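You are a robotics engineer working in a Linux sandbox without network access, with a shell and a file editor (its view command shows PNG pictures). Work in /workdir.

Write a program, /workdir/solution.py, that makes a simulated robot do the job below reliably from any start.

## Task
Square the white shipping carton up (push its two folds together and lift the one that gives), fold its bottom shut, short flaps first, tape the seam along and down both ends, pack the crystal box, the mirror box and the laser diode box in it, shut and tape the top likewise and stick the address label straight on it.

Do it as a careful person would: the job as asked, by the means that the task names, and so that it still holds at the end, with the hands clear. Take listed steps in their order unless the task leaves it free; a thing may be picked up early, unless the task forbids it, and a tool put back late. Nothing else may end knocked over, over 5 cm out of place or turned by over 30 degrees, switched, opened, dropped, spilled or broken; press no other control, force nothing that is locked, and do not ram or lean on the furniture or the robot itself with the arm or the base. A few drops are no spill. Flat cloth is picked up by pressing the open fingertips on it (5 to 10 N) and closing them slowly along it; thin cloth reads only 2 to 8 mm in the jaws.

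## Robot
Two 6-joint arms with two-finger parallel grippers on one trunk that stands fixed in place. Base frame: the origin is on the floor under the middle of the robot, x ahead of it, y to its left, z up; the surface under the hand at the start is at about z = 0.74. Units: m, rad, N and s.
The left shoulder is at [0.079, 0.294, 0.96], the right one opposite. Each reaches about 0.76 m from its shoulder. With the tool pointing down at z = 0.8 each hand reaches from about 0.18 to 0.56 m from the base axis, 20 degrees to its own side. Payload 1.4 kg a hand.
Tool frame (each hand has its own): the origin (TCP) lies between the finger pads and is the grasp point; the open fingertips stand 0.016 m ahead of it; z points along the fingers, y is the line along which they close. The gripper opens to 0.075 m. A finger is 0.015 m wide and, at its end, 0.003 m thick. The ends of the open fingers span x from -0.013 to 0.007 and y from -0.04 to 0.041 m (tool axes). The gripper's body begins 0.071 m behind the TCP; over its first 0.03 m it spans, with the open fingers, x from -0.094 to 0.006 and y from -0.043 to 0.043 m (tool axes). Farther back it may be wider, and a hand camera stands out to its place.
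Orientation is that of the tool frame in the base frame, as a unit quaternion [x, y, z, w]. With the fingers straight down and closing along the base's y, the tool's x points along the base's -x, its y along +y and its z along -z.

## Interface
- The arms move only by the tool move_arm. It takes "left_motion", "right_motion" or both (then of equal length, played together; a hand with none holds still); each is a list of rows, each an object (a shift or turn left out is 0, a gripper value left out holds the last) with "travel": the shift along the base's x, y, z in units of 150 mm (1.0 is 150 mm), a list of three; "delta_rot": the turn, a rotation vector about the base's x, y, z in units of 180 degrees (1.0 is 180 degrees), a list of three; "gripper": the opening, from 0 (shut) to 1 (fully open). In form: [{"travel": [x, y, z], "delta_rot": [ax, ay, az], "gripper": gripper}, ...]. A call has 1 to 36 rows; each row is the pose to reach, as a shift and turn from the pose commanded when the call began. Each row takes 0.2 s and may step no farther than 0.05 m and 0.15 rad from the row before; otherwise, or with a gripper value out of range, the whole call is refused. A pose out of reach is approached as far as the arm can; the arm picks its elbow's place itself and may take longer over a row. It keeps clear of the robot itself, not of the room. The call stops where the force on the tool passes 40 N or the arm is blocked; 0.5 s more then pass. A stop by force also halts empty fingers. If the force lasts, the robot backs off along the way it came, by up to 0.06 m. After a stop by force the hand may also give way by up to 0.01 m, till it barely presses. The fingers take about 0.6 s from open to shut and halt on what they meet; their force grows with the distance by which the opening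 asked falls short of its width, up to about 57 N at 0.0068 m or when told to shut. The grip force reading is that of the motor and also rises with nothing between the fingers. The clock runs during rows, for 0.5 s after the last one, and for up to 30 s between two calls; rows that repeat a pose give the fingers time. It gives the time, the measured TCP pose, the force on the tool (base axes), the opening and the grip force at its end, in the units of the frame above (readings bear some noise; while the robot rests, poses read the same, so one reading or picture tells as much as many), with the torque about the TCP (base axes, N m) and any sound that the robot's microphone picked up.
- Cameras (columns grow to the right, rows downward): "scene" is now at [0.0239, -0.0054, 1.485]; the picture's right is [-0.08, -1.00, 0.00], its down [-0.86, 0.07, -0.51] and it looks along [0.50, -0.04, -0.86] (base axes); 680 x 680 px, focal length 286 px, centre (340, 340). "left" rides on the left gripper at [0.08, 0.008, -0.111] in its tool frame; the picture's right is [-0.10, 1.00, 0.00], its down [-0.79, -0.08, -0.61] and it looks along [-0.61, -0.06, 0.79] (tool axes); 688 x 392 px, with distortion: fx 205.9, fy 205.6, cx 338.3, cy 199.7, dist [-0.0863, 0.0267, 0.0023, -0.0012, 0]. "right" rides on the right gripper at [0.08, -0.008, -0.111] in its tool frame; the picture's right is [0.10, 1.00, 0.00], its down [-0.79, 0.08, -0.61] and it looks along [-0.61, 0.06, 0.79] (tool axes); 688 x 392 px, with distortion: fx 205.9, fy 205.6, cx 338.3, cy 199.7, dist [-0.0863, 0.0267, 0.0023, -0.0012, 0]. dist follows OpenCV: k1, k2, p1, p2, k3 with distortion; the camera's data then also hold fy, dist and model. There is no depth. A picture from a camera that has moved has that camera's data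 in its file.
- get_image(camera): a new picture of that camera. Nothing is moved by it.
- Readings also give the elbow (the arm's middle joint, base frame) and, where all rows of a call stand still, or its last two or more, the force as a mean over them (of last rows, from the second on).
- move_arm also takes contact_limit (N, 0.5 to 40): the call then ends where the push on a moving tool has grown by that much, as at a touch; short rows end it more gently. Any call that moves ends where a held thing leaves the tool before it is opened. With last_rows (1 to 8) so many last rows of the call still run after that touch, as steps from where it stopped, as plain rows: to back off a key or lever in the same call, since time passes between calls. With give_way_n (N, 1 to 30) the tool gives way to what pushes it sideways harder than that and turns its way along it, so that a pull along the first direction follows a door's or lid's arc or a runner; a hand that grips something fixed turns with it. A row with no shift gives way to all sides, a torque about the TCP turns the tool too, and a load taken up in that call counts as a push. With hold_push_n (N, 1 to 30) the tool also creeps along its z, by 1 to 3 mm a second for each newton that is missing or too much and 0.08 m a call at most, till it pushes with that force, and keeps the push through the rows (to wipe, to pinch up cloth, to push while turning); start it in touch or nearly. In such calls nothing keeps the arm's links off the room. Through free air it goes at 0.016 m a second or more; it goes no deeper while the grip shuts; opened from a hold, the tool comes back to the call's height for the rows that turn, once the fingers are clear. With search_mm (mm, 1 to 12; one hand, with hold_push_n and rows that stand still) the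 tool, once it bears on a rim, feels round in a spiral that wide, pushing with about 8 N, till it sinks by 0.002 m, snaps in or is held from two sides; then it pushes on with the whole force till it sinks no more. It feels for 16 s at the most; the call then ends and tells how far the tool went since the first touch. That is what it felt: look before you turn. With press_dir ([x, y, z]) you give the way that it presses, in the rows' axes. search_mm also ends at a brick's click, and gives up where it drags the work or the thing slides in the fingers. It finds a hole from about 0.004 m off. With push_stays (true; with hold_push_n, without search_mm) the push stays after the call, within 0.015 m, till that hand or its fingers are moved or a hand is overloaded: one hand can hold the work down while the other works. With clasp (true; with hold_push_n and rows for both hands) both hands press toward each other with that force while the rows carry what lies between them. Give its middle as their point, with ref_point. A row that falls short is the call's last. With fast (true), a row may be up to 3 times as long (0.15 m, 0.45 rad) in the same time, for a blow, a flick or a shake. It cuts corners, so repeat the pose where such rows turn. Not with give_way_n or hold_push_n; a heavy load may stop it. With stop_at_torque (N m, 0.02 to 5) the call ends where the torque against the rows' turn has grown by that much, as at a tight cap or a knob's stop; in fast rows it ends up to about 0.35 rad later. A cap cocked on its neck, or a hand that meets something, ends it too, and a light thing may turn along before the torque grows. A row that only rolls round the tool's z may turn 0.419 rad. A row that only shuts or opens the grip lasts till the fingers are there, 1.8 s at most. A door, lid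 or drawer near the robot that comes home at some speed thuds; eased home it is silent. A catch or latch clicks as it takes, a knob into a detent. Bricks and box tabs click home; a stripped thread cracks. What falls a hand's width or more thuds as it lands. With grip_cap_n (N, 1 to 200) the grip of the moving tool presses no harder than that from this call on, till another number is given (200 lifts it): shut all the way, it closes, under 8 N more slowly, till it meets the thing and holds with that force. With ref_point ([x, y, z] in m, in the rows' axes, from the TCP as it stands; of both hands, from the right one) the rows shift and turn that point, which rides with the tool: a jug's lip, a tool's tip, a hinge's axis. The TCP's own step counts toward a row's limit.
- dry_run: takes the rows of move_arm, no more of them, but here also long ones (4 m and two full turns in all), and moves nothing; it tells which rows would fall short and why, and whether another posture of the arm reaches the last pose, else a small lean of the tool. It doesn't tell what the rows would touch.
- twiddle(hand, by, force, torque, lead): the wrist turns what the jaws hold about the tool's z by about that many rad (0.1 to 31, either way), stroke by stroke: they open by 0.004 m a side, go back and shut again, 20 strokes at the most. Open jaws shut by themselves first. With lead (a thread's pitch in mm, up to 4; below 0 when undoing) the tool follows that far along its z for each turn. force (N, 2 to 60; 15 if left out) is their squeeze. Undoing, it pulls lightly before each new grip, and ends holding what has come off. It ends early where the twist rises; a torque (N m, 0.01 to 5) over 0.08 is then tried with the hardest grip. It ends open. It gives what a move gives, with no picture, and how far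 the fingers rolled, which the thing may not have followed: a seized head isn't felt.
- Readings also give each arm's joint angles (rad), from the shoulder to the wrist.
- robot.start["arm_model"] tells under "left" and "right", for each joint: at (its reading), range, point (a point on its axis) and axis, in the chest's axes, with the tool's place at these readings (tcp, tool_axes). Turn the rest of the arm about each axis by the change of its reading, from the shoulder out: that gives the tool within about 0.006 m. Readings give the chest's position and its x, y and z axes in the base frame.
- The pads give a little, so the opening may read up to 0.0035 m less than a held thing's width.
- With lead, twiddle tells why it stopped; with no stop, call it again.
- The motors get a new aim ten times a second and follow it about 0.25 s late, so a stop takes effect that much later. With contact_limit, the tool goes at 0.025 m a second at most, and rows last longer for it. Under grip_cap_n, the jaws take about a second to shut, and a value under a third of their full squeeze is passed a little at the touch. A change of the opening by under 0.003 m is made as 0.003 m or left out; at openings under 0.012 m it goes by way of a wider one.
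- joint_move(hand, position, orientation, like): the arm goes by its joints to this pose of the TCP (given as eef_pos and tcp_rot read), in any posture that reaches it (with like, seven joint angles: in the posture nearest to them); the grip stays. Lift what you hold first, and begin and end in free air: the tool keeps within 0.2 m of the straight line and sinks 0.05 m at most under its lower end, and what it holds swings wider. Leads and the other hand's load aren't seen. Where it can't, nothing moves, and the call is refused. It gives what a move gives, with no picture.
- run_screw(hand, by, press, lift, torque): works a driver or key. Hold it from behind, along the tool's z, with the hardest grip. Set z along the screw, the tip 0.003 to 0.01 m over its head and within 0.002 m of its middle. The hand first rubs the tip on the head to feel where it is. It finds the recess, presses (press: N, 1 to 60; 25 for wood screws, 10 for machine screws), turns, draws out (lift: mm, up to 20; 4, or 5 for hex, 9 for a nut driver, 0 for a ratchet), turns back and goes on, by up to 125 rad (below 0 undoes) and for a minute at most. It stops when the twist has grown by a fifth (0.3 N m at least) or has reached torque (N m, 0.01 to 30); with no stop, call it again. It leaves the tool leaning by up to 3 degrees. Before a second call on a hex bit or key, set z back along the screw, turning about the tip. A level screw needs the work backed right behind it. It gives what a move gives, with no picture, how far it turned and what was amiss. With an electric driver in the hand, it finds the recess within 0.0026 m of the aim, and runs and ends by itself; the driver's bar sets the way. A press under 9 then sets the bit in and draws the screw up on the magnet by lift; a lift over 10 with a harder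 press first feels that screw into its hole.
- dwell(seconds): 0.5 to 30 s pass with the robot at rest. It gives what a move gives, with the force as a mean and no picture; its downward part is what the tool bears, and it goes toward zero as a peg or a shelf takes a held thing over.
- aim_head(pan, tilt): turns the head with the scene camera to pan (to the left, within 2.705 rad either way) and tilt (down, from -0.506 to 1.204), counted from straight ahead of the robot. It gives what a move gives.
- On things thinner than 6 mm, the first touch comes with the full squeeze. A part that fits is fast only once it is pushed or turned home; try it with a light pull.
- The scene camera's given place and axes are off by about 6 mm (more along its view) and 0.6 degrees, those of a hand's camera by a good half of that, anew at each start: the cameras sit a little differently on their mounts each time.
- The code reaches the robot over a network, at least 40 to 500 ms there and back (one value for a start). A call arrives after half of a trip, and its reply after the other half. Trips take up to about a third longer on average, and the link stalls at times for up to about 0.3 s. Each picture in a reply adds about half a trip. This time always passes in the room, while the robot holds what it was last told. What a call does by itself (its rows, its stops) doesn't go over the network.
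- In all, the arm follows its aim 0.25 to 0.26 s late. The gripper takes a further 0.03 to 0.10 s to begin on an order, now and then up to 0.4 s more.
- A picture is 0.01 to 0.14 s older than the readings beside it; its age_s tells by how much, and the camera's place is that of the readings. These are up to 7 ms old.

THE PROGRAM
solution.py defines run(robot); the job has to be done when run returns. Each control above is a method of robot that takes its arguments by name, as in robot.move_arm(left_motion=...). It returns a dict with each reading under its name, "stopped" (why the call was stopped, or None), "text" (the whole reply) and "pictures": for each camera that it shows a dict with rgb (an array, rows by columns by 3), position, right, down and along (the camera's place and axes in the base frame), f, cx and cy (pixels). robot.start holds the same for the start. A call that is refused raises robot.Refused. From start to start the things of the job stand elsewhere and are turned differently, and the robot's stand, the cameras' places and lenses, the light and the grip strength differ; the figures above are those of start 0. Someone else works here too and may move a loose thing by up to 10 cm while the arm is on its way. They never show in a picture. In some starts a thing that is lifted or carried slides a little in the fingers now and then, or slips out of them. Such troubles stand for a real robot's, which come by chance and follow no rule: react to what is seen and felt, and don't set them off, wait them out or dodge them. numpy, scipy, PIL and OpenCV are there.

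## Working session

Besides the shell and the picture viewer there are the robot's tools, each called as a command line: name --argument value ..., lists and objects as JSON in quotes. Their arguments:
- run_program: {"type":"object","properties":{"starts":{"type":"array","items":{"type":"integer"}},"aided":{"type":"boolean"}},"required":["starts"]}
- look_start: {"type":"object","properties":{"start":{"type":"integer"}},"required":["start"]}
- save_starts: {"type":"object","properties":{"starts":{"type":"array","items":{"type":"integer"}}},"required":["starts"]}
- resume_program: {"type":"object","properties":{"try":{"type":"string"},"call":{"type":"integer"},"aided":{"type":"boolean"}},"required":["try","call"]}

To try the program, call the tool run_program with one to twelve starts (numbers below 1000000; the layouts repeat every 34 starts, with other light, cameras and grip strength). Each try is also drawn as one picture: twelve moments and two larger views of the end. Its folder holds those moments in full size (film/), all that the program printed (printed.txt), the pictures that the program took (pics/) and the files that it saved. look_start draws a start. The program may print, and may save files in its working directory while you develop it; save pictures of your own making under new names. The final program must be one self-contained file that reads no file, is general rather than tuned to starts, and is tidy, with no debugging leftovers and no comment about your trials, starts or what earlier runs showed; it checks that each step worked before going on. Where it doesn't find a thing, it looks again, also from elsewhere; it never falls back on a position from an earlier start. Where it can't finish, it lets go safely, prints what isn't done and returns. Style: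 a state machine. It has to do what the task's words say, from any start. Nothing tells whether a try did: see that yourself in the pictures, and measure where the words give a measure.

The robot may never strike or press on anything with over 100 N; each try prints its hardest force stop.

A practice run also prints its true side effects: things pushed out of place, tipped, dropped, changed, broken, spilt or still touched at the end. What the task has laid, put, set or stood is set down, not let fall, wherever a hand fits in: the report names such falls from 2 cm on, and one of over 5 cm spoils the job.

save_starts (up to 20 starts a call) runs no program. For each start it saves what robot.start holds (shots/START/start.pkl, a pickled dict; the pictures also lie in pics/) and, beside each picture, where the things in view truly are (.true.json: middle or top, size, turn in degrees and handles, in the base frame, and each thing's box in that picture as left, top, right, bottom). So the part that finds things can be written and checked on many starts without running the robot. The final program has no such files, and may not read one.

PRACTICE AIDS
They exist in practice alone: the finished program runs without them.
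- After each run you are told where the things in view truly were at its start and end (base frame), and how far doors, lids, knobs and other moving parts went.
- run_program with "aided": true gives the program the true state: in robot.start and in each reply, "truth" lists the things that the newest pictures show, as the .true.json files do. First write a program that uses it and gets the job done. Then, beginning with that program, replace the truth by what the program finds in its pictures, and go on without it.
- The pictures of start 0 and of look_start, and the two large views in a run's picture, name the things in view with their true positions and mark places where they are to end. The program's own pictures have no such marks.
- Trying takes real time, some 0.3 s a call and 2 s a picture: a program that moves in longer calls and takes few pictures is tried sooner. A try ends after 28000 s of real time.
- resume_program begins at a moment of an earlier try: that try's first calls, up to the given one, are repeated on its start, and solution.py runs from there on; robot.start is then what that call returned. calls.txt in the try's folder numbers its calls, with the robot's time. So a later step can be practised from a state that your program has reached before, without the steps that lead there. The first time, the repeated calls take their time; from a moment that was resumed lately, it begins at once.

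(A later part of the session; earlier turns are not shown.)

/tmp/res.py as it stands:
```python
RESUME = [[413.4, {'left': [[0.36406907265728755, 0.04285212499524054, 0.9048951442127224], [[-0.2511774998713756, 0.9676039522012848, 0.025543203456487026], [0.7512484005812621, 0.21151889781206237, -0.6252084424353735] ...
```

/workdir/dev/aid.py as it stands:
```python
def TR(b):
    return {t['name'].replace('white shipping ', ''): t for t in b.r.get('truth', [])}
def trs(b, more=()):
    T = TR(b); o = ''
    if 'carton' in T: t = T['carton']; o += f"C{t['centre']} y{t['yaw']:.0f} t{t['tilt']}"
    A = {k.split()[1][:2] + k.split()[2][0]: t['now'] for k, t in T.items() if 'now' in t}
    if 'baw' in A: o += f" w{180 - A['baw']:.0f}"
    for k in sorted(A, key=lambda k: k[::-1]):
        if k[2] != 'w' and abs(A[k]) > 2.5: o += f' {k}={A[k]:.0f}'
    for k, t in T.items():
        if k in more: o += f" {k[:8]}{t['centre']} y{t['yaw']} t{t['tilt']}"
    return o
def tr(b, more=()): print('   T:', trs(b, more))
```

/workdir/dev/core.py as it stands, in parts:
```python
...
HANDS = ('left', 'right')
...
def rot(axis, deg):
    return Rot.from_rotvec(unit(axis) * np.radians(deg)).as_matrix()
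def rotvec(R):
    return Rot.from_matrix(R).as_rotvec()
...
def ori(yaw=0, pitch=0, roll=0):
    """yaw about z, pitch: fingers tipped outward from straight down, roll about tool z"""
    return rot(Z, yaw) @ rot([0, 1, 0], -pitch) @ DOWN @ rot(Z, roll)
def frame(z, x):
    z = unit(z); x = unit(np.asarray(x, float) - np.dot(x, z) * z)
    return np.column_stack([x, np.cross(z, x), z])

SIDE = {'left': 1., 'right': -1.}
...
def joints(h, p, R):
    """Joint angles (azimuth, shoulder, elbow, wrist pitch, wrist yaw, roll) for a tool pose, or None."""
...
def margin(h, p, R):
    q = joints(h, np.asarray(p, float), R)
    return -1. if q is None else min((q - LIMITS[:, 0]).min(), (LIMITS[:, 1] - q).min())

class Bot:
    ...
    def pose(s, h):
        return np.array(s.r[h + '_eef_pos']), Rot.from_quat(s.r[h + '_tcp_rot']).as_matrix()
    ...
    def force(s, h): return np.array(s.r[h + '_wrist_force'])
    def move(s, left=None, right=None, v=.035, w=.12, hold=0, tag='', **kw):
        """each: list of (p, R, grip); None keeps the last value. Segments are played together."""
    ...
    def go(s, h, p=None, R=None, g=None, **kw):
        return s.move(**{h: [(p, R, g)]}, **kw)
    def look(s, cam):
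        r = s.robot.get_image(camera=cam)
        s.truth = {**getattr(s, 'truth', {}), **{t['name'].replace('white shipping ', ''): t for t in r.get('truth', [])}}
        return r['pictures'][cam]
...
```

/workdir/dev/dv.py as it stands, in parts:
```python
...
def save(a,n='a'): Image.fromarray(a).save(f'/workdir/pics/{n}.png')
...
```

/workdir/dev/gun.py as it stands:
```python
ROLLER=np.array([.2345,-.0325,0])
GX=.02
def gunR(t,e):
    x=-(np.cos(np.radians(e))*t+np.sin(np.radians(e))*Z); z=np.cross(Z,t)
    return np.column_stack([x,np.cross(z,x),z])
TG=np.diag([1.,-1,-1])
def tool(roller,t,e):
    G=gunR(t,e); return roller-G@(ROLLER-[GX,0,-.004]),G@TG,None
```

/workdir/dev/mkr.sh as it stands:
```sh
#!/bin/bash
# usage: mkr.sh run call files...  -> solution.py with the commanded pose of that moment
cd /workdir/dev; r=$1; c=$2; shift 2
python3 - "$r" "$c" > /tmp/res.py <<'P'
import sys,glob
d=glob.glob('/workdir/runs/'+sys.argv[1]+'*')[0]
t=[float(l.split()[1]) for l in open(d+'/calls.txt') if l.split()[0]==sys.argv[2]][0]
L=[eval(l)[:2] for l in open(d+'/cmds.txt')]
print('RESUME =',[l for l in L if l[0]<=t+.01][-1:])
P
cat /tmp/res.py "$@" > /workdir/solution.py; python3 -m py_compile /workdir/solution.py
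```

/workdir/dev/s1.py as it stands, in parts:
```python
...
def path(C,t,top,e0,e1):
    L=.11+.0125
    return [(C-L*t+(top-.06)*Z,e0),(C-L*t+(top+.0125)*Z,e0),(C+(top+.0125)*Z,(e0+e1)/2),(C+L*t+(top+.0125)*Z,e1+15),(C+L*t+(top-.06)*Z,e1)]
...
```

```bash
cd /workdir; cat > dev/k.py <<'E'
exec(open('/workdir/dev/core.py').read())
import glob
def Jinv(h,p,R):
    q=joints(h,p,R); out=[]
    for i in range(6):
        d=np.zeros(6); d[i]=1e-5
        out.append((joints(h,p+d[:3],Rot.from_rotvec(d[3:]).as_matrix()@R)-q)/1e-5)
    return np.array(out).T
X=[];Y=[];E=[]
for f in sorted(glob.glob('/workdir/runs/*/cmds.txt')):
    for l in open(f):
        try: t,c,r=eval(l)[:3]
        except Exception as e: continue
        for h in HANDS:
            if h+'_eef_pos' not in r: continue
            p=np.array(r[h+'_eef_pos']); R=Rot.from_quat(r[h+'_tcp_rot']).as_matrix(); pc,Rc=map(np.array,c[h])
            q=joints(h,p,R); qc=joints(h,pc,Rc)
            if q is None or qc is None or margin(h,pc,Rc)<.05 or np.abs(q-qc).max()<1e-4: continue
            try: J=np.linalg.inv(Jinv(h,p,R))
            except Exception: continue
            X.append(q-qc); Y.append(J.T@np.r_[r[h+'_wrist_force'],r[h+'_moment']]); E.append(q-np.array(r[h+'_joint angles'])[[0,1,3,4,5,6]])
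X=np.array(X);Y=np.array(Y);E=np.array(E)
print(len(X), np.median(E,0).round(3), E.std(0).round(3))
for i in range(6):
    w=np.ones(len(X),bool)
    for _ in range(4):
        k=np.polyfit(X[w,i],Y[w,i],1); res=Y[:,i]-np.polyval(k,X[:,i]); w=np.abs(res)<2.5*res[w].std()
    print(i,k.round(3),res[w].std().round(3),w.sum(),'range',X[:,i].min().round(3),X[:,i].max().round(3), 'med|dq|',np.median(abs(X[:,i])).round(4))
E
python3 dev/k.py
```

```text
855 [-0.083  0.     0.    -0.    -1.569  0.002] [0.684 0.001 0.001 0.002 0.678 0.859]
0 [6.485 0.035] 0.41 766 range -0.07 0.038 med|dq| 0.0124
1 [54.681 -0.289] 0.891 804 range -0.121 0.057 med|dq| 0.0162
2 [12.091 -1.018] 1.368 831 range -0.104 0.159 med|dq| 0.021
3 [5.749 0.101] 0.484 815 range -0.277 0.26 med|dq| 0.042
4 [ 6.517 -0.086] 0.215 828 range -0.229 0.232 med|dq| 0.0195
5 [ 6.109 -0.023] 0.101 822 range -0.087 0.121 med|dq| 0.0079
```

```bash
cd /workdir; cat >> dev/core.py <<'E'
def place(h, q):
    """The tool pose at these joint angles."""
    az, sh, el, wp, yaw, roll = q; dip = wp + sh + el - np.pi / 2
    u = .02 + .264 * np.sin(sh) + .25224 * np.sin(sh + el - .24018) + .074 * np.cos(dip)
    v = .264 * np.cos(sh) + .25224 * np.cos(sh + el - .24018) - .074 * np.sin(dip)
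    A = rot(Z, np.degrees(az))
    R = A @ frame([np.cos(yaw) * np.cos(dip), np.sin(yaw), -np.cos(yaw) * np.sin(dip)], [-np.sin(dip), 0, -np.cos(dip)]) @ rot(Z, np.degrees(roll))
    return A @ [u, 0, v] + [.06, .3 * SIDE[h], .96] + R @ [.044, 0, .1662], R
STIFF = np.array([80., 80., 80., 6.3, 6.3, 6.3])
def preload(h, p, R, loads):
    """The pose to command so that the soft arm comes to rest at (p, R) under the loads (point, force)."""
    q = joints(h, p, R)
    if q is None: return p, R
    tau = np.zeros(6)
    for i in range(6):
        p1, R1 = place(h, q + 1e-4 * np.eye(6)[i])
        tau[i] = sum((p1 + R1 @ R.T @ (pt - p) - pt) @ f for pt, f in loads) / 1e-4
    return place(h, q - tau / STIFF)
E
cat > dev/e16.py <<'E'
def run(robot):
    b=Bot(robot); b.verbose=False
    b.look('scene'); t=b.truth['carton']; M=rot(Z,t['yaw']+90); C=np.array(t['centre'])+M@[.0765,0,0]; C[2]=.919; T=M[:,1]
    off=np.zeros(3)
    def G(y,z,e,fz=0,fy=0,x=0,**k):
        P=C+M@[x,y,z]; p,R,_=tool(P,T,e); Gm=gunR(T,e)
        pc,Rc=preload('right',p,R,[(P,fz*Z+fy*T),(P+Gm@[-.11,.04,0],-4.4*Z)])
        b.go('right',pc,Rc,v=.008,w=.05,tag=f'{y},{z},{e}',**k)
        p1,R1=b.pose('right'); print(y,z,e,fz,fy,np.round(M.T@(p1+R1@TG.T@(ROLLER-[GX,0,-.004])-C)*1e3),np.round(np.degrees(M.T@rotvec(R1@R.T))),b.force('right'),[k for k in b.r if not k.startswith(('left','right','chest','head','time','text','pict','truth','stopped'))])
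    G(-.16,.06,100); G(-.09,.06,90); b.look('left'); G(-.09,.029,90,3); G(-.09,.029,90,8); b.look('left'); G(-.09,.029,90,14,hold=8); b.look('left')
    G(-.06,.029,90,14); G(-.02,.029,90,14);  b.look('left'); b.look('scene'); G(-.02,.07,90); b.look('left'); b.look('scene')
E
dev/mkr.sh 038 167 core.py aid.py gun.py e16.py; python3 -c "
exec(open('dev/core.py').read())
p,R=np.array([.4,-.2,1.]),ori(30,50,20); q=joints('right',p,R); p1,R1=place('right',q); print(p1,abs(R1-R).max())"
```

```text
[ 0.4 -0.2  1. ] 3.3306690738754696e-16
```

resume_program --try "038_start20" --call 167 --aided true

```text
start 20: the program ran to its end; ended at 415 s after 16 calls; force stops 0; side effects: pk carton front bottom is still touched; pk gun is still touched; picture: runs/042_start20/film.png
truly, at the start (base frame, m): white shipping carton middle [0.41, -0.111, 0.742], turned -88.0 degrees; crystal box middle [0.315, 0.209, 0.757], turned 171.0 degrees; white shipping carton inside top [0.365, -0.113, 0.818], turned -88.0 degrees; mirror box middle [0.371, 0.118, 0.757], turned -10.0 degrees; laser diode box middle [0.462, 0.199, 0.755], turned 42.0 degrees; address label middle [0.578, 0.125, 0.815], turned -105.0 degrees; white shipping carton front bottom flap middle [0.321, -0.114, 0.742], turned to 0.0 degrees (shut 90.0, open 0.0); white shipping carton left bottom flap middle [0.324, -0.079, 0.748], turned to 0.0 degrees (shut 90.0, open 0.0); white shipping carton back bottom flap middle [0.326, -0.264, 0.751], turned to 0.0 degrees (shut 90.0, open 0.0); white shipping carton left wall middle [0.409, -0.076, 0.748], turned to 2.0 degrees (shut 90.0, open 0.0); white shipping carton back wall middle [0.415, -0.261, 0.751], turned to 178.0 degrees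 (shut 90.0, open 0.0); white shipping carton left top flap middle [0.493, -0.073, 0.748], turned to 0.0 degrees (shut 90.0, open 0.0); white shipping carton front top flap middle [0.498, -0.108, 0.742], turned to 0.0 degrees (shut 90.0, open 0.0); white shipping carton back top flap middle [0.503, -0.258, 0.751], turned to 0.0 degrees (shut 90.0, open 0.0); label feeder middle [0.604, 0.119, 0.777], turned -105.0 degrees
truly, at the end (base frame, m): white shipping carton middle [0.326, -0.074, 0.866], turned -79.0 degrees; crystal box middle [0.315, 0.209, 0.757], turned 171.0 degrees; white shipping carton inside top [0.401, -0.06, 0.911], turned -79.0 degrees; mirror box middle [0.371, 0.118, 0.757], turned -10.0 degrees; laser diode box middle [0.462, 0.199, 0.755], turned 42.0 degrees; white shipping carton left bottom flap middle [0.387, 0.013, 0.914], turned to 89.5 degrees (shut 90.0, open 0.0); white shipping carton back bottom flap middle [0.439, -0.053, 0.92], turned to 86.2 degrees (shut 90.0, open 0.0); white shipping carton left wall middle [0.38, 0.05, 0.866], turned to 89.9 degrees (shut 90.0, open 0.0); white shipping carton front bottom flap middle [0.363, -0.067, 0.919], turned to 87.8 degrees (shut 90.0, open 0.0); red tape gun middle [0.415, -0.128, 1.113], turned -26.0 degrees; white shipping carton back wall middle [0.477, -0.045, 0.866], turned to 90.1 degrees (shut 90.0, open 0.0); white shipping carton left top flap middle [0.381, 0.049, 0.782], turned to 1.3 degrees (shut 90.0, open 0.0); white shipping carton front top flap middle [0.327, -0.074, 0.778], turned to 1.7 degrees (shut 90.0, open 0.0); label feeder middle [0.604, 0.119, 0.777], turned -105.0 degrees; leaflet middle [0.78, -0.201, 0.873], turned -91.0 degrees
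truly, parts that move: white shipping carton front bottom flap turns from 90 (shut) to 0 (open) degrees: 0 at the start, 0 to 90.3 on the way, 87.8 at the end; white shipping carton left bottom flap turns from 90 (shut) to 0 (open) degrees: 0 at the start, 0 to 90 on the way, 89.5 at the end; white shipping carton back bottom flap turns from 90 (shut) to 0 (open) degrees: 0 at the start, 0 to 90.3 on the way, 86.2 at the end; white shipping carton left wall turns from 90 (shut) to 0 (open) degrees: 2 at the start, 2 to 89.9 on the way, 89.9 at the end; white shipping carton back wall turns from 90 (shut) to 0 (open) degrees: 178 at the start, 90.1 to 178 on the way, 90.1 at the end; white shipping carton left top flap turns from 90 (shut) to 0 (open) degrees: 0 at the start, 0 to 1.3 on the way, 1.3 at the end; white shipping carton front top flap turns from 90 (shut) to 0 (open) degrees: 0 at the start, 0 to 2.2 on the way, 1.7 at the end; white shipping carton back top flap turns from 90 (shut) to 0 (open) degrees: 0 at the start, 0 to 2 on the way, 0.8 at the end
-0.16 0.06 100 0 0 [  11. -160.   72.] [-0. -3.  0.] [ 0.1 -1.5 -5.2] []
-0.09 0.06 90 0 0 [ 11. -85.  73.] [ 1. -3.  0.] [ 0.5  0.  -4.5] []
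-0.09 0.029 90 3 0 [ -2. -89.  29.] [-0.  1.  0.] [-0.1 -0.7  0.1] []
-0.09 0.029 90 8 0 [ -6. -92.  25.] [-1.  2.  0.] [ 0.3 -1.2  2.2] ['heard']
!! 400.0 -0.09,0.029,90 stopped in row 18 (right hand): the arm was blocked; the commanded pose is now the measured one
-0.09 0.029 90 14 0 [ -4. -85.  32.] [1. 1. 1.] [-0.2 -0.3  0.5] ['heard', 'stops so far']
!! 405.2 -0.06,0.029,90 stopped in row 17 (right hand): the arm was blocked; the commanded pose is now the measured one
-0.06 0.029 90 14 0 [ -6. -78.  30.] [-3.  1. -1.] [ 0.1 -0.8  0. ] ['stops so far']
!! 409.8 -0.02,0.029,90 stopped in row 16 (right hand): the arm was blocked; the commanded pose is now the measured one
-0.02 0.029 90 14 0 [ -7. -66.  31.] [-7.  1. -3.] [-0.3 -0.4 -0.8] ['heard', 'stops so far']
-0.02 0.07 90 0 0 [  1. -19.  70.] [ 0. -1.  1.] [ 1.1  0.7 -2.8] ['stops so far']
```

```bash
cd /workdir; cat > dev/zl.py <<'E'
import sys,glob,os
from PIL import Image, ImageDraw
# zl.py cam crop scale cols [run] [slice]: zoom on hand pictures, turned upright
runs=sorted(glob.glob('/workdir/runs/*'),key=lambda d:int(os.path.basename(d).split('_')[0]))
run=runs[-1] if len(sys.argv)<6 or sys.argv[5]=='last' else [r for r in runs if os.path.basename(r).startswith(sys.argv[5])][-1]
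fs=sorted(glob.glob(run+f'/pics/*_{sys.argv[1]}.png'),key=lambda f:int(os.path.basename(f).split('_')[0]))
if len(sys.argv)>6: fs=eval('fs['+sys.argv[6]+']')
c=eval(sys.argv[2]); s=float(sys.argv[3]); n=int(sys.argv[4]); w,h=int((c[2]-c[0])*s),int((c[3]-c[1])*s)
W=Image.new('RGB',(w*n,h*((len(fs)+n-1)//n)))
for i,f in enumerate(fs):
    im=Image.open(f); im=im if 'scene' in f else im.rotate(180)
    im=im.crop(c).resize((w,h),Image.LANCZOS); ImageDraw.Draw(im).text((3,3),os.path.basename(f)[:-4],fill=(255,0,255)); W.paste(im,((i%n)*w,(i//n)*h))
W.save('/workdir/pics/a.png'); print(run,len(fs),W.size)
E
python3 dev/zl.py left "(240,110,440,260)" 2 3
```

```text
/workdir/runs/042_start20 5 (1200, 600)
```

View /workdir/pics/a.png

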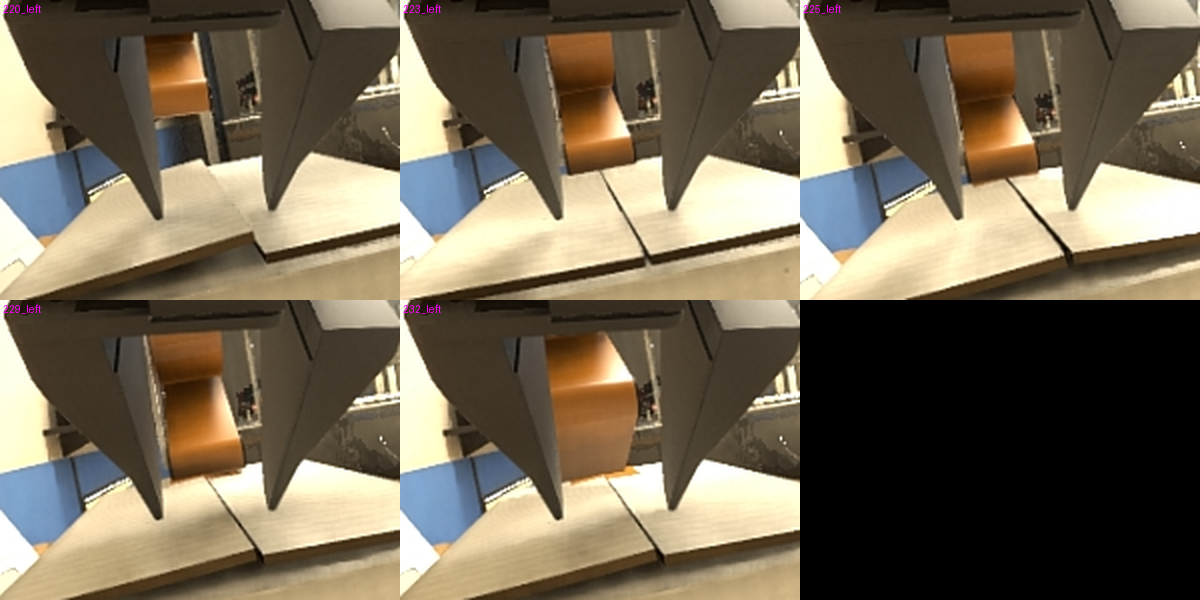

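```bash
cd /workdir; cat > dev/tp.py <<'E'
def setup(b):
    b.look('scene'); t=b.truth['carton']; M=rot(Z,t['yaw']+90); C=np.array(t['centre'])+M@[.0765,0,0]; C[2]=.919; T=M[:,1]
    def G(y,z,e,fz=0,fy=0,x=0,v=.008,w=.05,**k):
        P=C+M@[x,y,z]; p,R,_=tool(P,T,e); Gm=gunR(T,e)
        pc,Rc=preload('right',p,R,[(P,fz*Z+fy*T),(P+Gm@[-.11,.04,0],-4.0*Z)])
        b.go('right',pc,Rc,v=v,w=w,tag=f'{y},{z},{e}',**k)
        p1,R1=b.pose('right'); print(y,z,e,fz,fy,np.round(M.T@(p1+R1@TG.T@(ROLLER-[GX,0,-.004])-C)*1e3),np.round(np.degrees(M.T@rotvec(R1@R.T))),b.force('right'),b.r.get('heard',''),trs(b)[:24])
    return M,C,T,G
E
cat > dev/e16.py <<'E'
def run(robot):
    b=Bot(robot); b.verbose=False; M,C,T,G=setup(b)
    G(-.16,.06,100); G(-.095,.06,90);  G(-.095,.029,90,3); G(-.095,.029,90,5); G(-.085,.029,90,5,-1); b.look('left'); G(-.07,.029,90,5,-2); b.look('left'); G(-.07,.029,90,7,-2);
    G(-.05,.029,90,7,-3); b.look('left'); G(-.02,.029,90,7,-3);  b.look('left'); b.look('scene'); G(-.0,.029,105,7,-3); G(-.0,.029,115,7,-3); G(-.0,.029,125,7,-3); G(-.0,.029,135,7,-3);  b.look('left'); G(-.0,.07,120); b.look('left'); b.look('scene')
E
dev/mkr.sh 038 167 core.py aid.py gun.py tp.py e16.py
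```

```text
(no output)
```

resume_program --try "038_start20" --call 167 --aided true

```text
start 20: the program ran to its end; ended at 417 s after 23 calls; force stops 0; side effects: pk carton front bottom is still touched; pk gun is still touched; picture: runs/043_start20/film.png
truly, at the start (base frame, m): white shipping carton middle [0.41, -0.111, 0.742], turned -88.0 degrees; crystal box middle [0.315, 0.209, 0.757], turned 171.0 degrees; white shipping carton inside top [0.365, -0.113, 0.818], turned -88.0 degrees; mirror box middle [0.371, 0.118, 0.757], turned -10.0 degrees; laser diode box middle [0.462, 0.199, 0.755], turned 42.0 degrees; address label middle [0.578, 0.125, 0.815], turned -105.0 degrees; white shipping carton front bottom flap middle [0.321, -0.114, 0.742], turned to 0.0 degrees (shut 90.0, open 0.0); white shipping carton left bottom flap middle [0.324, -0.079, 0.748], turned to 0.0 degrees (shut 90.0, open 0.0); white shipping carton back bottom flap middle [0.326, -0.264, 0.751], turned to 0.0 degrees (shut 90.0, open 0.0); white shipping carton left wall middle [0.409, -0.076, 0.748], turned to 2.0 degrees (shut 90.0, open 0.0); white shipping carton back wall middle [0.415, -0.261, 0.751], turned to 178.0 degrees (shut 90.0, open 0.0); white shipping carton left top flap middle [0.493, -0.073, 0.748], turned to 0.0 degrees (shut 90.0, open 0.0); white shipping carton front top flap middle [0.498, -0.108, 0.742], turned to 0.0 degrees (shut 90.0, open 0.0); white shipping carton back top flap middle [0.503, -0.258, 0.751], turned to 0.0 degrees (shut 90.0, open 0.0); label feeder middle [0.604, 0.119, 0.777], turned -105.0 degrees
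truly, at the end (base frame, m): white shipping carton middle [0.326, -0.074, 0.866], turned -79.0 degrees; crystal box middle [0.315, 0.209, 0.757], turned 171.0 degrees; white shipping carton inside top [0.401, -0.06, 0.911], turned -79.0 degrees; mirror box middle [0.371, 0.118, 0.757], turned -10.0 degrees; laser diode box middle [0.462, 0.199, 0.755], turned 42.0 degrees; address label middle [0.578, 0.125, 0.815], turned -105.0 degrees; white shipping carton left bottom flap middle [0.388, 0.013, 0.913], turned to 90.0 degrees (shut 90.0, open 0.0); white shipping carton left wall middle [0.381, 0.05, 0.866], turned to 89.9 degrees (shut 90.0, open 0.0); white shipping carton back bottom flap middle [0.439, -0.052, 0.917], turned to 90.3 degrees (shut 90.0, open 0.0); white shipping carton front bottom flap middle [0.363, -0.067, 0.917], turned to 90.3 degrees (shut 90.0, open 0.0); red tape gun middle [0.426, -0.163, 1.082], turned 96.0 degrees; white shipping carton back wall middle [0.477, -0.045, 0.866], turned to 90.1 degrees (shut 90.0, open 0.0); white shipping carton left top flap middle [0.381, 0.049, 0.782], turned to 1.3 degrees (shut 90.0, open 0.0); white shipping carton front top flap middle [0.327, -0.074, 0.778], turned to 1.5 degrees (shut 90.0, open 0.0); label feeder middle [0.604, 0.119, 0.777], turned -105.0 degrees
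truly, parts that move: white shipping carton front bottom flap turns from 90 (shut) to 0 (open) degrees: 0 at the start, 0 to 90.3 on the way, 90.3 at the end; white shipping carton left bottom flap turns from 90 (shut) to 0 (open) degrees: 0 at the start, 0 to 90 on the way, 90 at the end; white shipping carton back bottom flap turns from 90 (shut) to 0 (open) degrees: 0 at the start, 0 to 90.3 on the way, 90.3 at the end; white shipping carton left wall turns from 90 (shut) to 0 (open) degrees: 2 at the start, 2 to 89.9 on the way, 89.9 at the end; white shipping carton back wall turns from 90 (shut) to 0 (open) degrees: 178 at the start, 90.1 to 178 on the way, 90.1 at the end; white shipping carton left top flap turns from 90 (shut) to 0 (open) degrees: 0 at the start, 0 to 1.3 on the way, 1.3 at the end; white shipping carton front top flap turns from 90 (shut) to 0 (open) degrees: 0 at the start, 0 to 2 on the way, 1.5 at the end; white shipping carton back top flap turns from 90 (shut) to 0 (open) degrees: 0 at the start, 0 to 1.7 on the way, 1.7 at the end
-0.16 0.06 100 0 0 [   8. -159.   68.] [ 0. -2.  1.] [-0.8 -1.  -5.6]  C[0.326, -0.074, 0.866] 
-0.095 0.06 90 0 0 [  8. -91.  66.] [ 1. -2.  0.] [-0.3 -1.4 -3.2]  C[0.326, -0.074, 0.866] 
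-0.095 0.029 90 3 0 [ -1. -94.  28.] [-0.  1.  0.] [0.  0.1 0.1]  C[0.327, -0.074, 0.866] 
-0.095 0.029 90 5 0 [ -2. -96.  27.] [-0.  1.  0.] [1.1 1.3 1.2] rip C[0.327, -0.074, 0.866] 
-0.085 0.029 90 5 -1 [ -5. -76.  27.] [1. 1. 1.] [-0.1 -2.1 -0.8] rip C[0.327, -0.074, 0.866] 
-0.07 0.029 90 5 -2 [ -8. -42.  28.] [4. 1. 3.] [ 0.3 -1.7  0.8] rip C[0.327, -0.074, 0.866] 
-0.07 0.029 90 7 -2 [ -9. -43.  26.] [4. 2. 3.] [-0.1  0.1  2.9]  C[0.327, -0.074, 0.866] 
-0.05 0.029 90 7 -3 [-13. -11.  27.] [5. 2. 5.] [ 0.5 -2.3  0.5] rip C[0.327, -0.074, 0.866] 
-0.02 0.029 90 7 -3 [-11.  22.  27.] [6. 2. 5.] [ 2.  -2.   3.3] rip C[0.327, -0.074, 0.866] 
-0.0 0.029 105 7 -3 [-17.  30.  27.] [3. 3. 4.] [1.4 0.7 1.2]  C[0.326, -0.074, 0.866] 
-0.0 0.029 115 7 -3 [-21.  26.  26.] [3. 3. 5.] [1.1 2.1 4.2]  C[0.325, -0.074, 0.866] 
-0.0 0.029 125 7 -3 [-24.  22.  24.] [2. 3. 5.] [-0.6  0.4  3.4]  C[0.325, -0.074, 0.866] 
-0.0 0.029 135 7 -3 [-25.  17.  27.] [-2.  0.  7.] [-1.5  1.5  5.7]  C[0.328, -0.074, 0.866] 
-0.0 0.07 120 0 0 [ 6.  6. 84.] [ 2. -2.  1.] [-0.8 -0.7 -5.7]  C[0.326, -0.074, 0.866]
```

```bash
cd /workdir; python3 dev/zl.py left "(240,110,440,260)" 2 3
```

```text
/workdir/runs/043_start20 6 (1200, 600)
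```

View /workdir/pics/a.png

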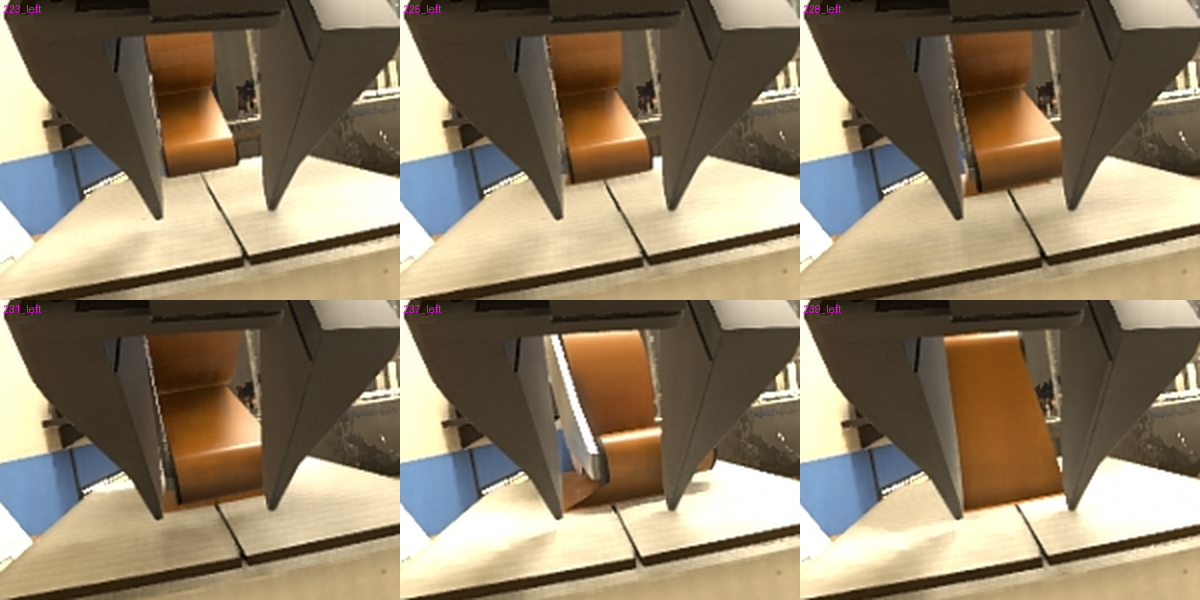

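```bash
cd /workdir; python3 dev/zl.py scene "(280,220,460,400)" 3 3 last 1:
```

```text
/workdir/runs/043_start20 2 (1620, 540)
```

View /workdir/pics/a.png

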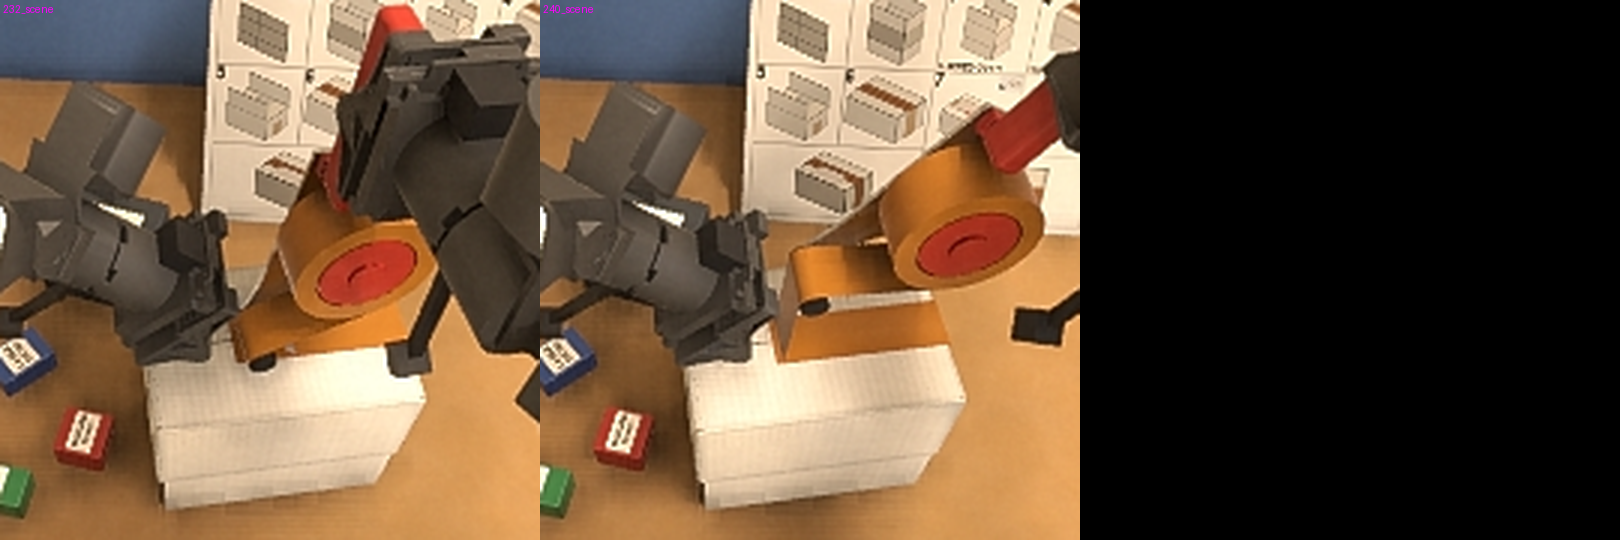

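```bash
cd /workdir; python3 dev/zl.py left "(300,120,420,230)" 6 2 last 4:
```

```text
/workdir/runs/043_start20 2 (1440, 660)
```

View /workdir/pics/a.png

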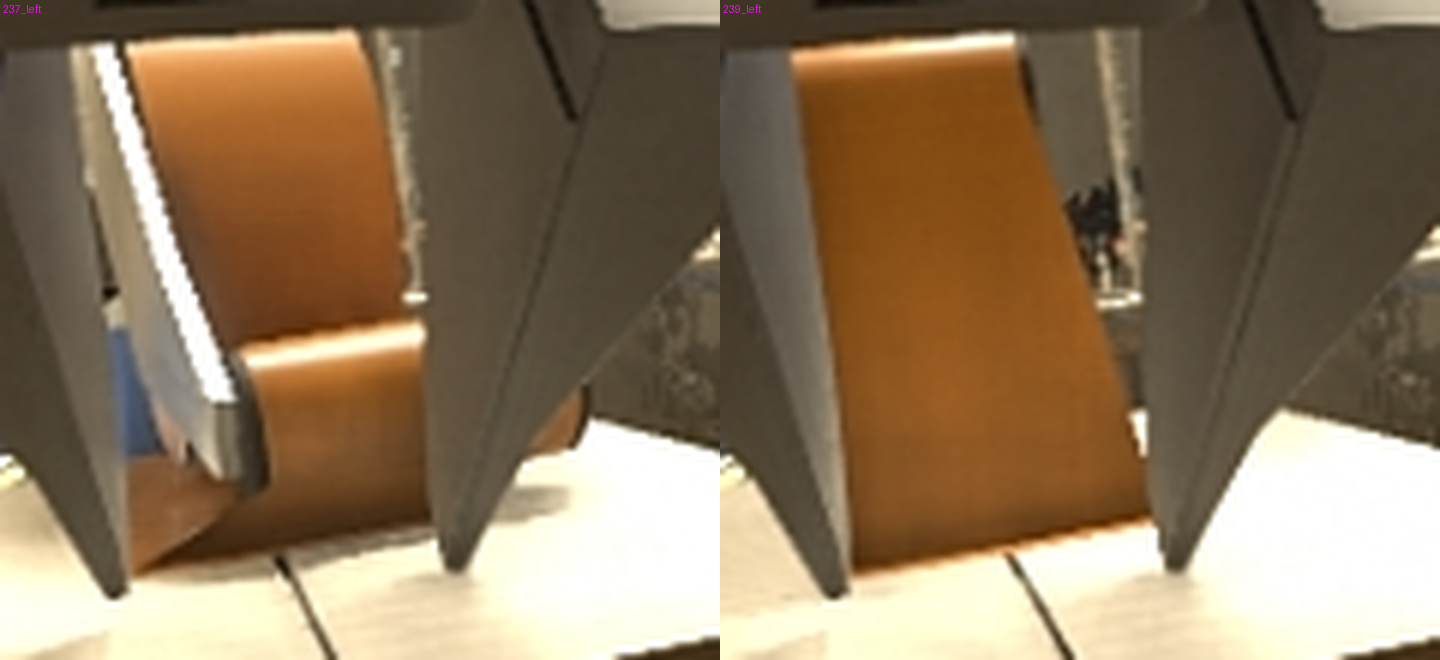

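```bash
cd /workdir; tail -2 runs/043*/calls.txt; cat > dev/e17.py <<'E'
def run(robot):
    b=Bot(robot); b.verbose=False; M,C,T,G=setup(b)
    G(.02,.06,95); G(.02,.029,90,2)
    d=np.array([.04,-.16,0])
    b.move(left=[(b.cmd['left'][0]+d,)],right=[(b.cmd['right'][0]+d,)],v=.008)
    M,C,T,G=setup(b); print(C)
    G(.02,.029,90,5)
    b.move(left=[(b.cmd['left'][0]+[0,.05,.08],),([.50,.2,.93],ori(-90,60),.075),([.60,.12,.87],ori(-100,55),.075)]); b.look('left')
    G(.05,.029,75,5); G(.08,.028,60,5); G(.1,.025,50,5); b.look('left'); b.look('scene'); G(.115,.02,40,4); G(.125,.0,30,1); b.look('left'); G(.125,-.02,25,0); G(.125,-.045,20,0); b.look('left'); b.look('scene')
    G(.135,-.045,35); G(.14,-.045,50); b.look('left'); G(.15,-.045,65); b.look('left'); G(.16,-.045,80); b.look('left'); b.look('scene'); G(.2,.05,80); b.look('left'); b.look('scene')
E
dev/mkr.sh 043 190 core.py aid.py gun.py tp.py e17.py
```

```text
189 416.6 s get_image
190 417.1 s get_image
```

resume_program --try "043_start20" --call 190 --aided true

```text
start 20: the program ran to its end; ended at 453 s after 31 calls; force stops 0; side effects: pk carton front bottom is still touched; pk gun is still touched; picture: runs/044_start20/film.png
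truly, at the start (base frame, m): white shipping carton middle [0.41, -0.111, 0.742], turned -88.0 degrees; crystal box middle [0.315, 0.209, 0.757], turned 171.0 degrees; white shipping carton inside top [0.365, -0.113, 0.818], turned -88.0 degrees; mirror box middle [0.371, 0.118, 0.757], turned -10.0 degrees; laser diode box middle [0.462, 0.199, 0.755], turned 42.0 degrees; address label middle [0.578, 0.125, 0.815], turned -105.0 degrees; white shipping carton front bottom flap middle [0.321, -0.114, 0.742], turned to 0.0 degrees (shut 90.0, open 0.0); white shipping carton left bottom flap middle [0.324, -0.079, 0.748], turned to 0.0 degrees (shut 90.0, open 0.0); white shipping carton back bottom flap middle [0.326, -0.264, 0.751], turned to 0.0 degrees (shut 90.0, open 0.0); white shipping carton left wall middle [0.409, -0.076, 0.748], turned to 2.0 degrees (shut 90.0, open 0.0); white shipping carton back wall middle [0.415, -0.261, 0.751], turned to 178.0 degrees (shut 90.0, open 0.0); white shipping carton left top flap middle [0.493, -0.073, 0.748], turned to 0.0 degrees (shut 90.0, open 0.0); white shipping carton front top flap middle [0.498, -0.108, 0.742], turned to 0.0 degrees (shut 90.0, open 0.0); white shipping carton back top flap middle [0.503, -0.258, 0.751], turned to 0.0 degrees (shut 90.0, open 0.0); label feeder middle [0.604, 0.119, 0.777], turned -105.0 degrees
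truly, at the end (base frame, m): white shipping carton middle [0.325, -0.071, 0.866], turned -80.0 degrees; crystal box middle [0.315, 0.209, 0.757], turned 171.0 degrees; white shipping carton inside top [0.4, -0.057, 0.911], turned -80.0 degrees; mirror box middle [0.371, 0.118, 0.757], turned -10.0 degrees; laser diode box middle [0.462, 0.199, 0.755], turned 42.0 degrees; address label middle [0.578, 0.125, 0.815], turned -105.0 degrees; white shipping carton back bottom flap middle [0.439, -0.05, 0.917], turned to 90.3 degrees (shut 90.0, open 0.0); white shipping carton front bottom flap middle [0.362, -0.064, 0.917], turned to 90.3 degrees (shut 90.0, open 0.0); red tape gun middle [0.4, -0.195, 1.034], turned -114.0 degrees; white shipping carton back wall middle [0.476, -0.043, 0.866], turned to 90.1 degrees (shut 90.0, open 0.0); white shipping carton left bottom flap middle [0.387, 0.015, 0.913], turned to 90.0 degrees (shut 90.0, open 0.0); white shipping carton front top flap middle [0.326, -0.071, 0.778], turned to 1.5 degrees (shut 90.0, open 0.0); white shipping carton left wall middle [0.38, 0.053, 0.866], turned to 89.9 degrees (shut 90.0, open 0.0); label feeder middle [0.604, 0.119, 0.777], turned -105.0 degrees; leaflet middle [0.78, -0.201, 0.873], turned -91.0 degrees
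truly, parts that move: white shipping carton front bottom flap turns from 90 (shut) to 0 (open) degrees: 0 at the start, 0 to 90.3 on the way, 90.3 at the end; white shipping carton left bottom flap turns from 90 (shut) to 0 (open) degrees: 0 at the start, 0 to 90 on the way, 90 at the end; white shipping carton back bottom flap turns from 90 (shut) to 0 (open) degrees: 0 at the start, 0 to 90.3 on the way, 90.3 at the end; white shipping carton left wall turns from 90 (shut) to 0 (open) degrees: 2 at the start, 2 to 89.9 on the way, 89.9 at the end; white shipping carton back wall turns from 90 (shut) to 0 (open) degrees: 178 at the start, 90.1 to 178 on the way, 90.1 at the end; white shipping carton left top flap turns from 90 (shut) to 0 (open) degrees: 0 at the start, 0 to 1.3 on the way, 1.3 at the end; white shipping carton front top flap turns from 90 (shut) to 0 (open) degrees: 0 at the start, 0 to 2 on the way, 1.5 at the end; white shipping carton back top flap turns from 90 (shut) to 0 (open) degrees: 0 at the start, 0 to 2.4 on the way, 1 at the end
5 0 [ -46. -106.  -19.] [ 25.   6. -15.] [  4.9 -12.4  -5.2]  C[0.325, -0.072, 0.866] 
!! 440.5 0.115,0.02,40 ['right hand out of reach, approached as far as the arm can: row 1 (row 1: the arm would meet the other arm; short by 0.008 m and 0.017 rad)']
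0.115 0.02 40 4 0 [ -46. -106.  -19.] [ 35.   5. -16.] [  4.9 -12.1  -4.5]  C[0.325, -0.072, 0.866] 
!! 441.5 0.125,0.0,30 ['right hand out of reach, approached as far as the arm can: row 1 (row 1: the arm would meet the other arm; short by 0.008 m and 0.017 rad)']
0.125 0.0 30 1 0 [ -46. -106.  -19.] [ 44.   4. -16.] [  4.7 -11.2  -5.3]  C[0.325, -0.072, 0.866] 
!! 443.1 0.125,-0.02,25 ['right hand out of reach, approached as far as the arm can: row 1 (row 1: the arm would meet the other arm; short by 0.008 m and 0.017 rad)']
0.125 -0.02 25 0 0 [ -46. -105.  -19.] [ 49.   3. -17.] [  5.1 -12.2  -5.2]  C[0.325, -0.072, 0.866] 
!! 444.1 0.125,-0.045,20 ['right hand out of reach, approached as far as the arm can: row 1 (row 1: the arm would meet the other arm; short by 0.008 m and 0.017 rad)']
0.125 -0.045 20 0 0 [ -46. -105.  -19.] [ 54.   2. -17.] [  4.9 -11.   -4.6]  C[0.325, -0.072, 0.866] 
!! 446.0 0.135,-0.045,35 ['right hand out of reach, approached as far as the arm can: row 1 (row 1: the arm would meet the other arm; short by 0.008 m and 0.017 rad)']
0.135 -0.045 35 0 0 [ -46. -105.  -19.] [ 39.   4. -16.] [  4.4 -11.4  -4.4]  C[0.325, -0.072, 0.866] 
!! 447.1 0.14,-0.045,50 ['right hand out of reach, approached as far as the arm can: row 1 (row 1: the arm would meet the other arm; short by 0.008 m and 0.017 rad)']
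0.14 -0.045 50 0 0 [ -46. -105.  -19.] [ 25.   6. -15.] [  5.1 -11.6  -4.3]  C[0.325, -0.072, 0.866] 
!! 448.6 0.15,-0.045,65 ['right hand out of reach, approached as far as the arm can: row 1 (row 1: the arm would meet the other arm; short by 0.008 m and 0.017 rad)']
0.15 -0.045 65 0 0 [ -46. -105.  -19.] [ 10.   8. -14.] [  4.8 -11.2  -4.1]  C[0.325, -0.072, 0.866] 
!! 450.0 0.16,-0.045,80 ['right hand out of reach, approached as far as the arm can: row 1 (row 1: the arm would meet the other arm; short by 0.008 m and 0.017 rad)']
0.16 -0.045 80 0 0 [ -46. -105.  -19.] [ -5.  10. -13.] [  4.2 -12.4  -4.8]  C[0.325, -0.071, 0.866] 
!! 451.9 0.2,0.05,80 ['right hand out of reach, approached as far as the arm can: row 1 (row 1: the arm would meet the other arm; short by 0.008 m and 0.017 rad)']
0.2 0.05 80 0 0 [ -46. -105.  -19.] [ -5.  10. -13.] [  4.  -11.9  -4.5]  C[0.325, -0.071, 0.866]
```

```bash
cd /workdir; python3 dev/zl.py left "(200,60,520,300)" 1.2 4
```

```text
/workdir/runs/044_start20 8 (1536, 576)
```

View /workdir/pics/a.png

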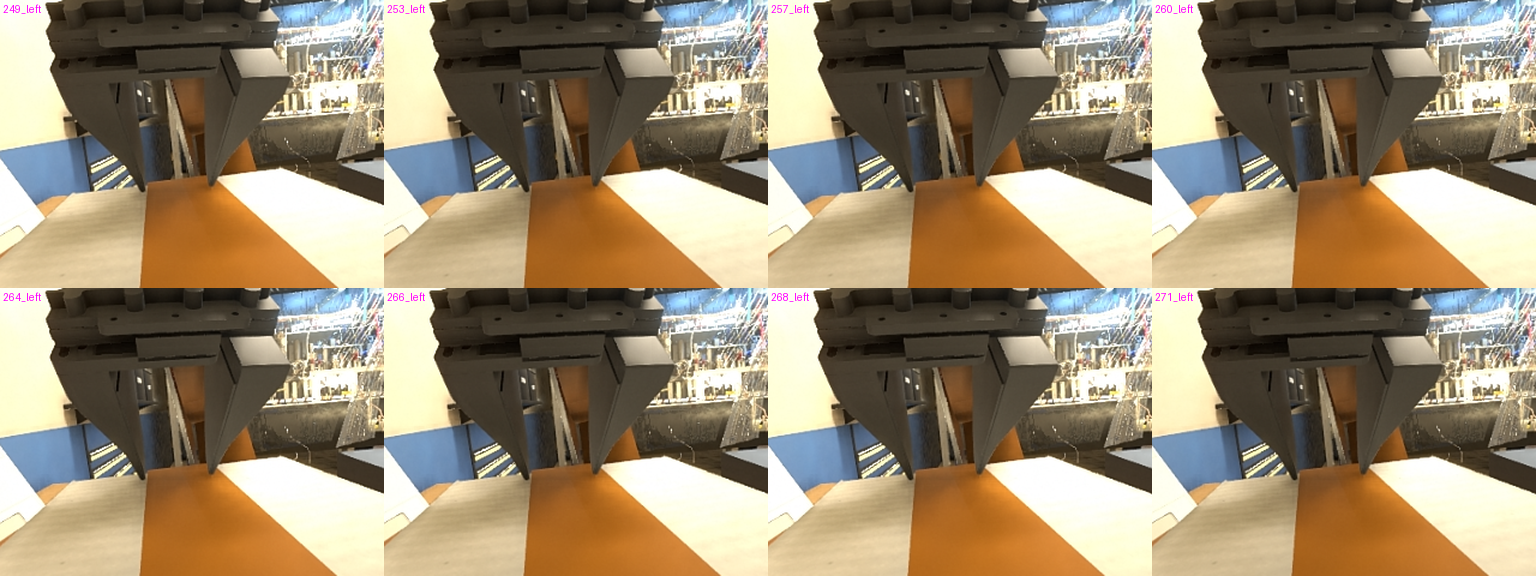

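```bash
cd /workdir; sed -i "s/        b.go('right',pc,Rc,v=v,w=w,tag=f'{y},{z},{e}',\*\*k)/        if not b.go('right',pc,Rc,v=v,w=w,tag=f'{y},{z},{e}',**k) and not b.r['stopped']: raise SystemExit/" dev/tp.py; cat > dev/e17.py <<'E'
def run(robot):
    b=Bot(robot); b.verbose=False; M,C,T,G=setup(b)
    G(.0,.06,95)
    L=lambda y,z:(C+M@[0,y,z],M@ori(-90,60),.075)
    b.move(left=[L(.11,.06),L(.18,.03),L(.17,-.07),L(.125,-.07)],v=.02)
    d=np.array([.05,-.2,0])
    b.move(left=[(b.cmd['left'][0]+d,rot(Z,-8)@b.cmd['left'][1])],right=[(b.cmd['right'][0]+d,)],v=.008)
    M,C,T,G=setup(b); print(C,T)
    G(.03,.05,90); G(.03,.029,90,5)
    b.move(left=[(b.cmd['left'][0]+[0,.08,.0],),([.62,.1,.86],ori(-75,60),.075)]); b.look('left')
    G(.05,.029,75,5); G(.08,.028,60,5); G(.1,.025,50,5); b.look('left'); b.look('scene'); G(.115,.02,40,4); G(.125,.0,30,1); b.look('left'); G(.125,-.02,25,0); G(.125,-.045,20,0); b.look('left'); b.look('scene')
    G(.135,-.045,35); G(.14,-.045,50); b.look('left'); G(.15,-.045,65); b.look('left'); G(.16,-.045,80); b.look('left'); b.look('scene'); G(.2,.05,80); b.look('left'); b.look('scene')
E
dev/mkr.sh 043 190 core.py aid.py gun.py tp.py e17.py
```

```text
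(no output)
```

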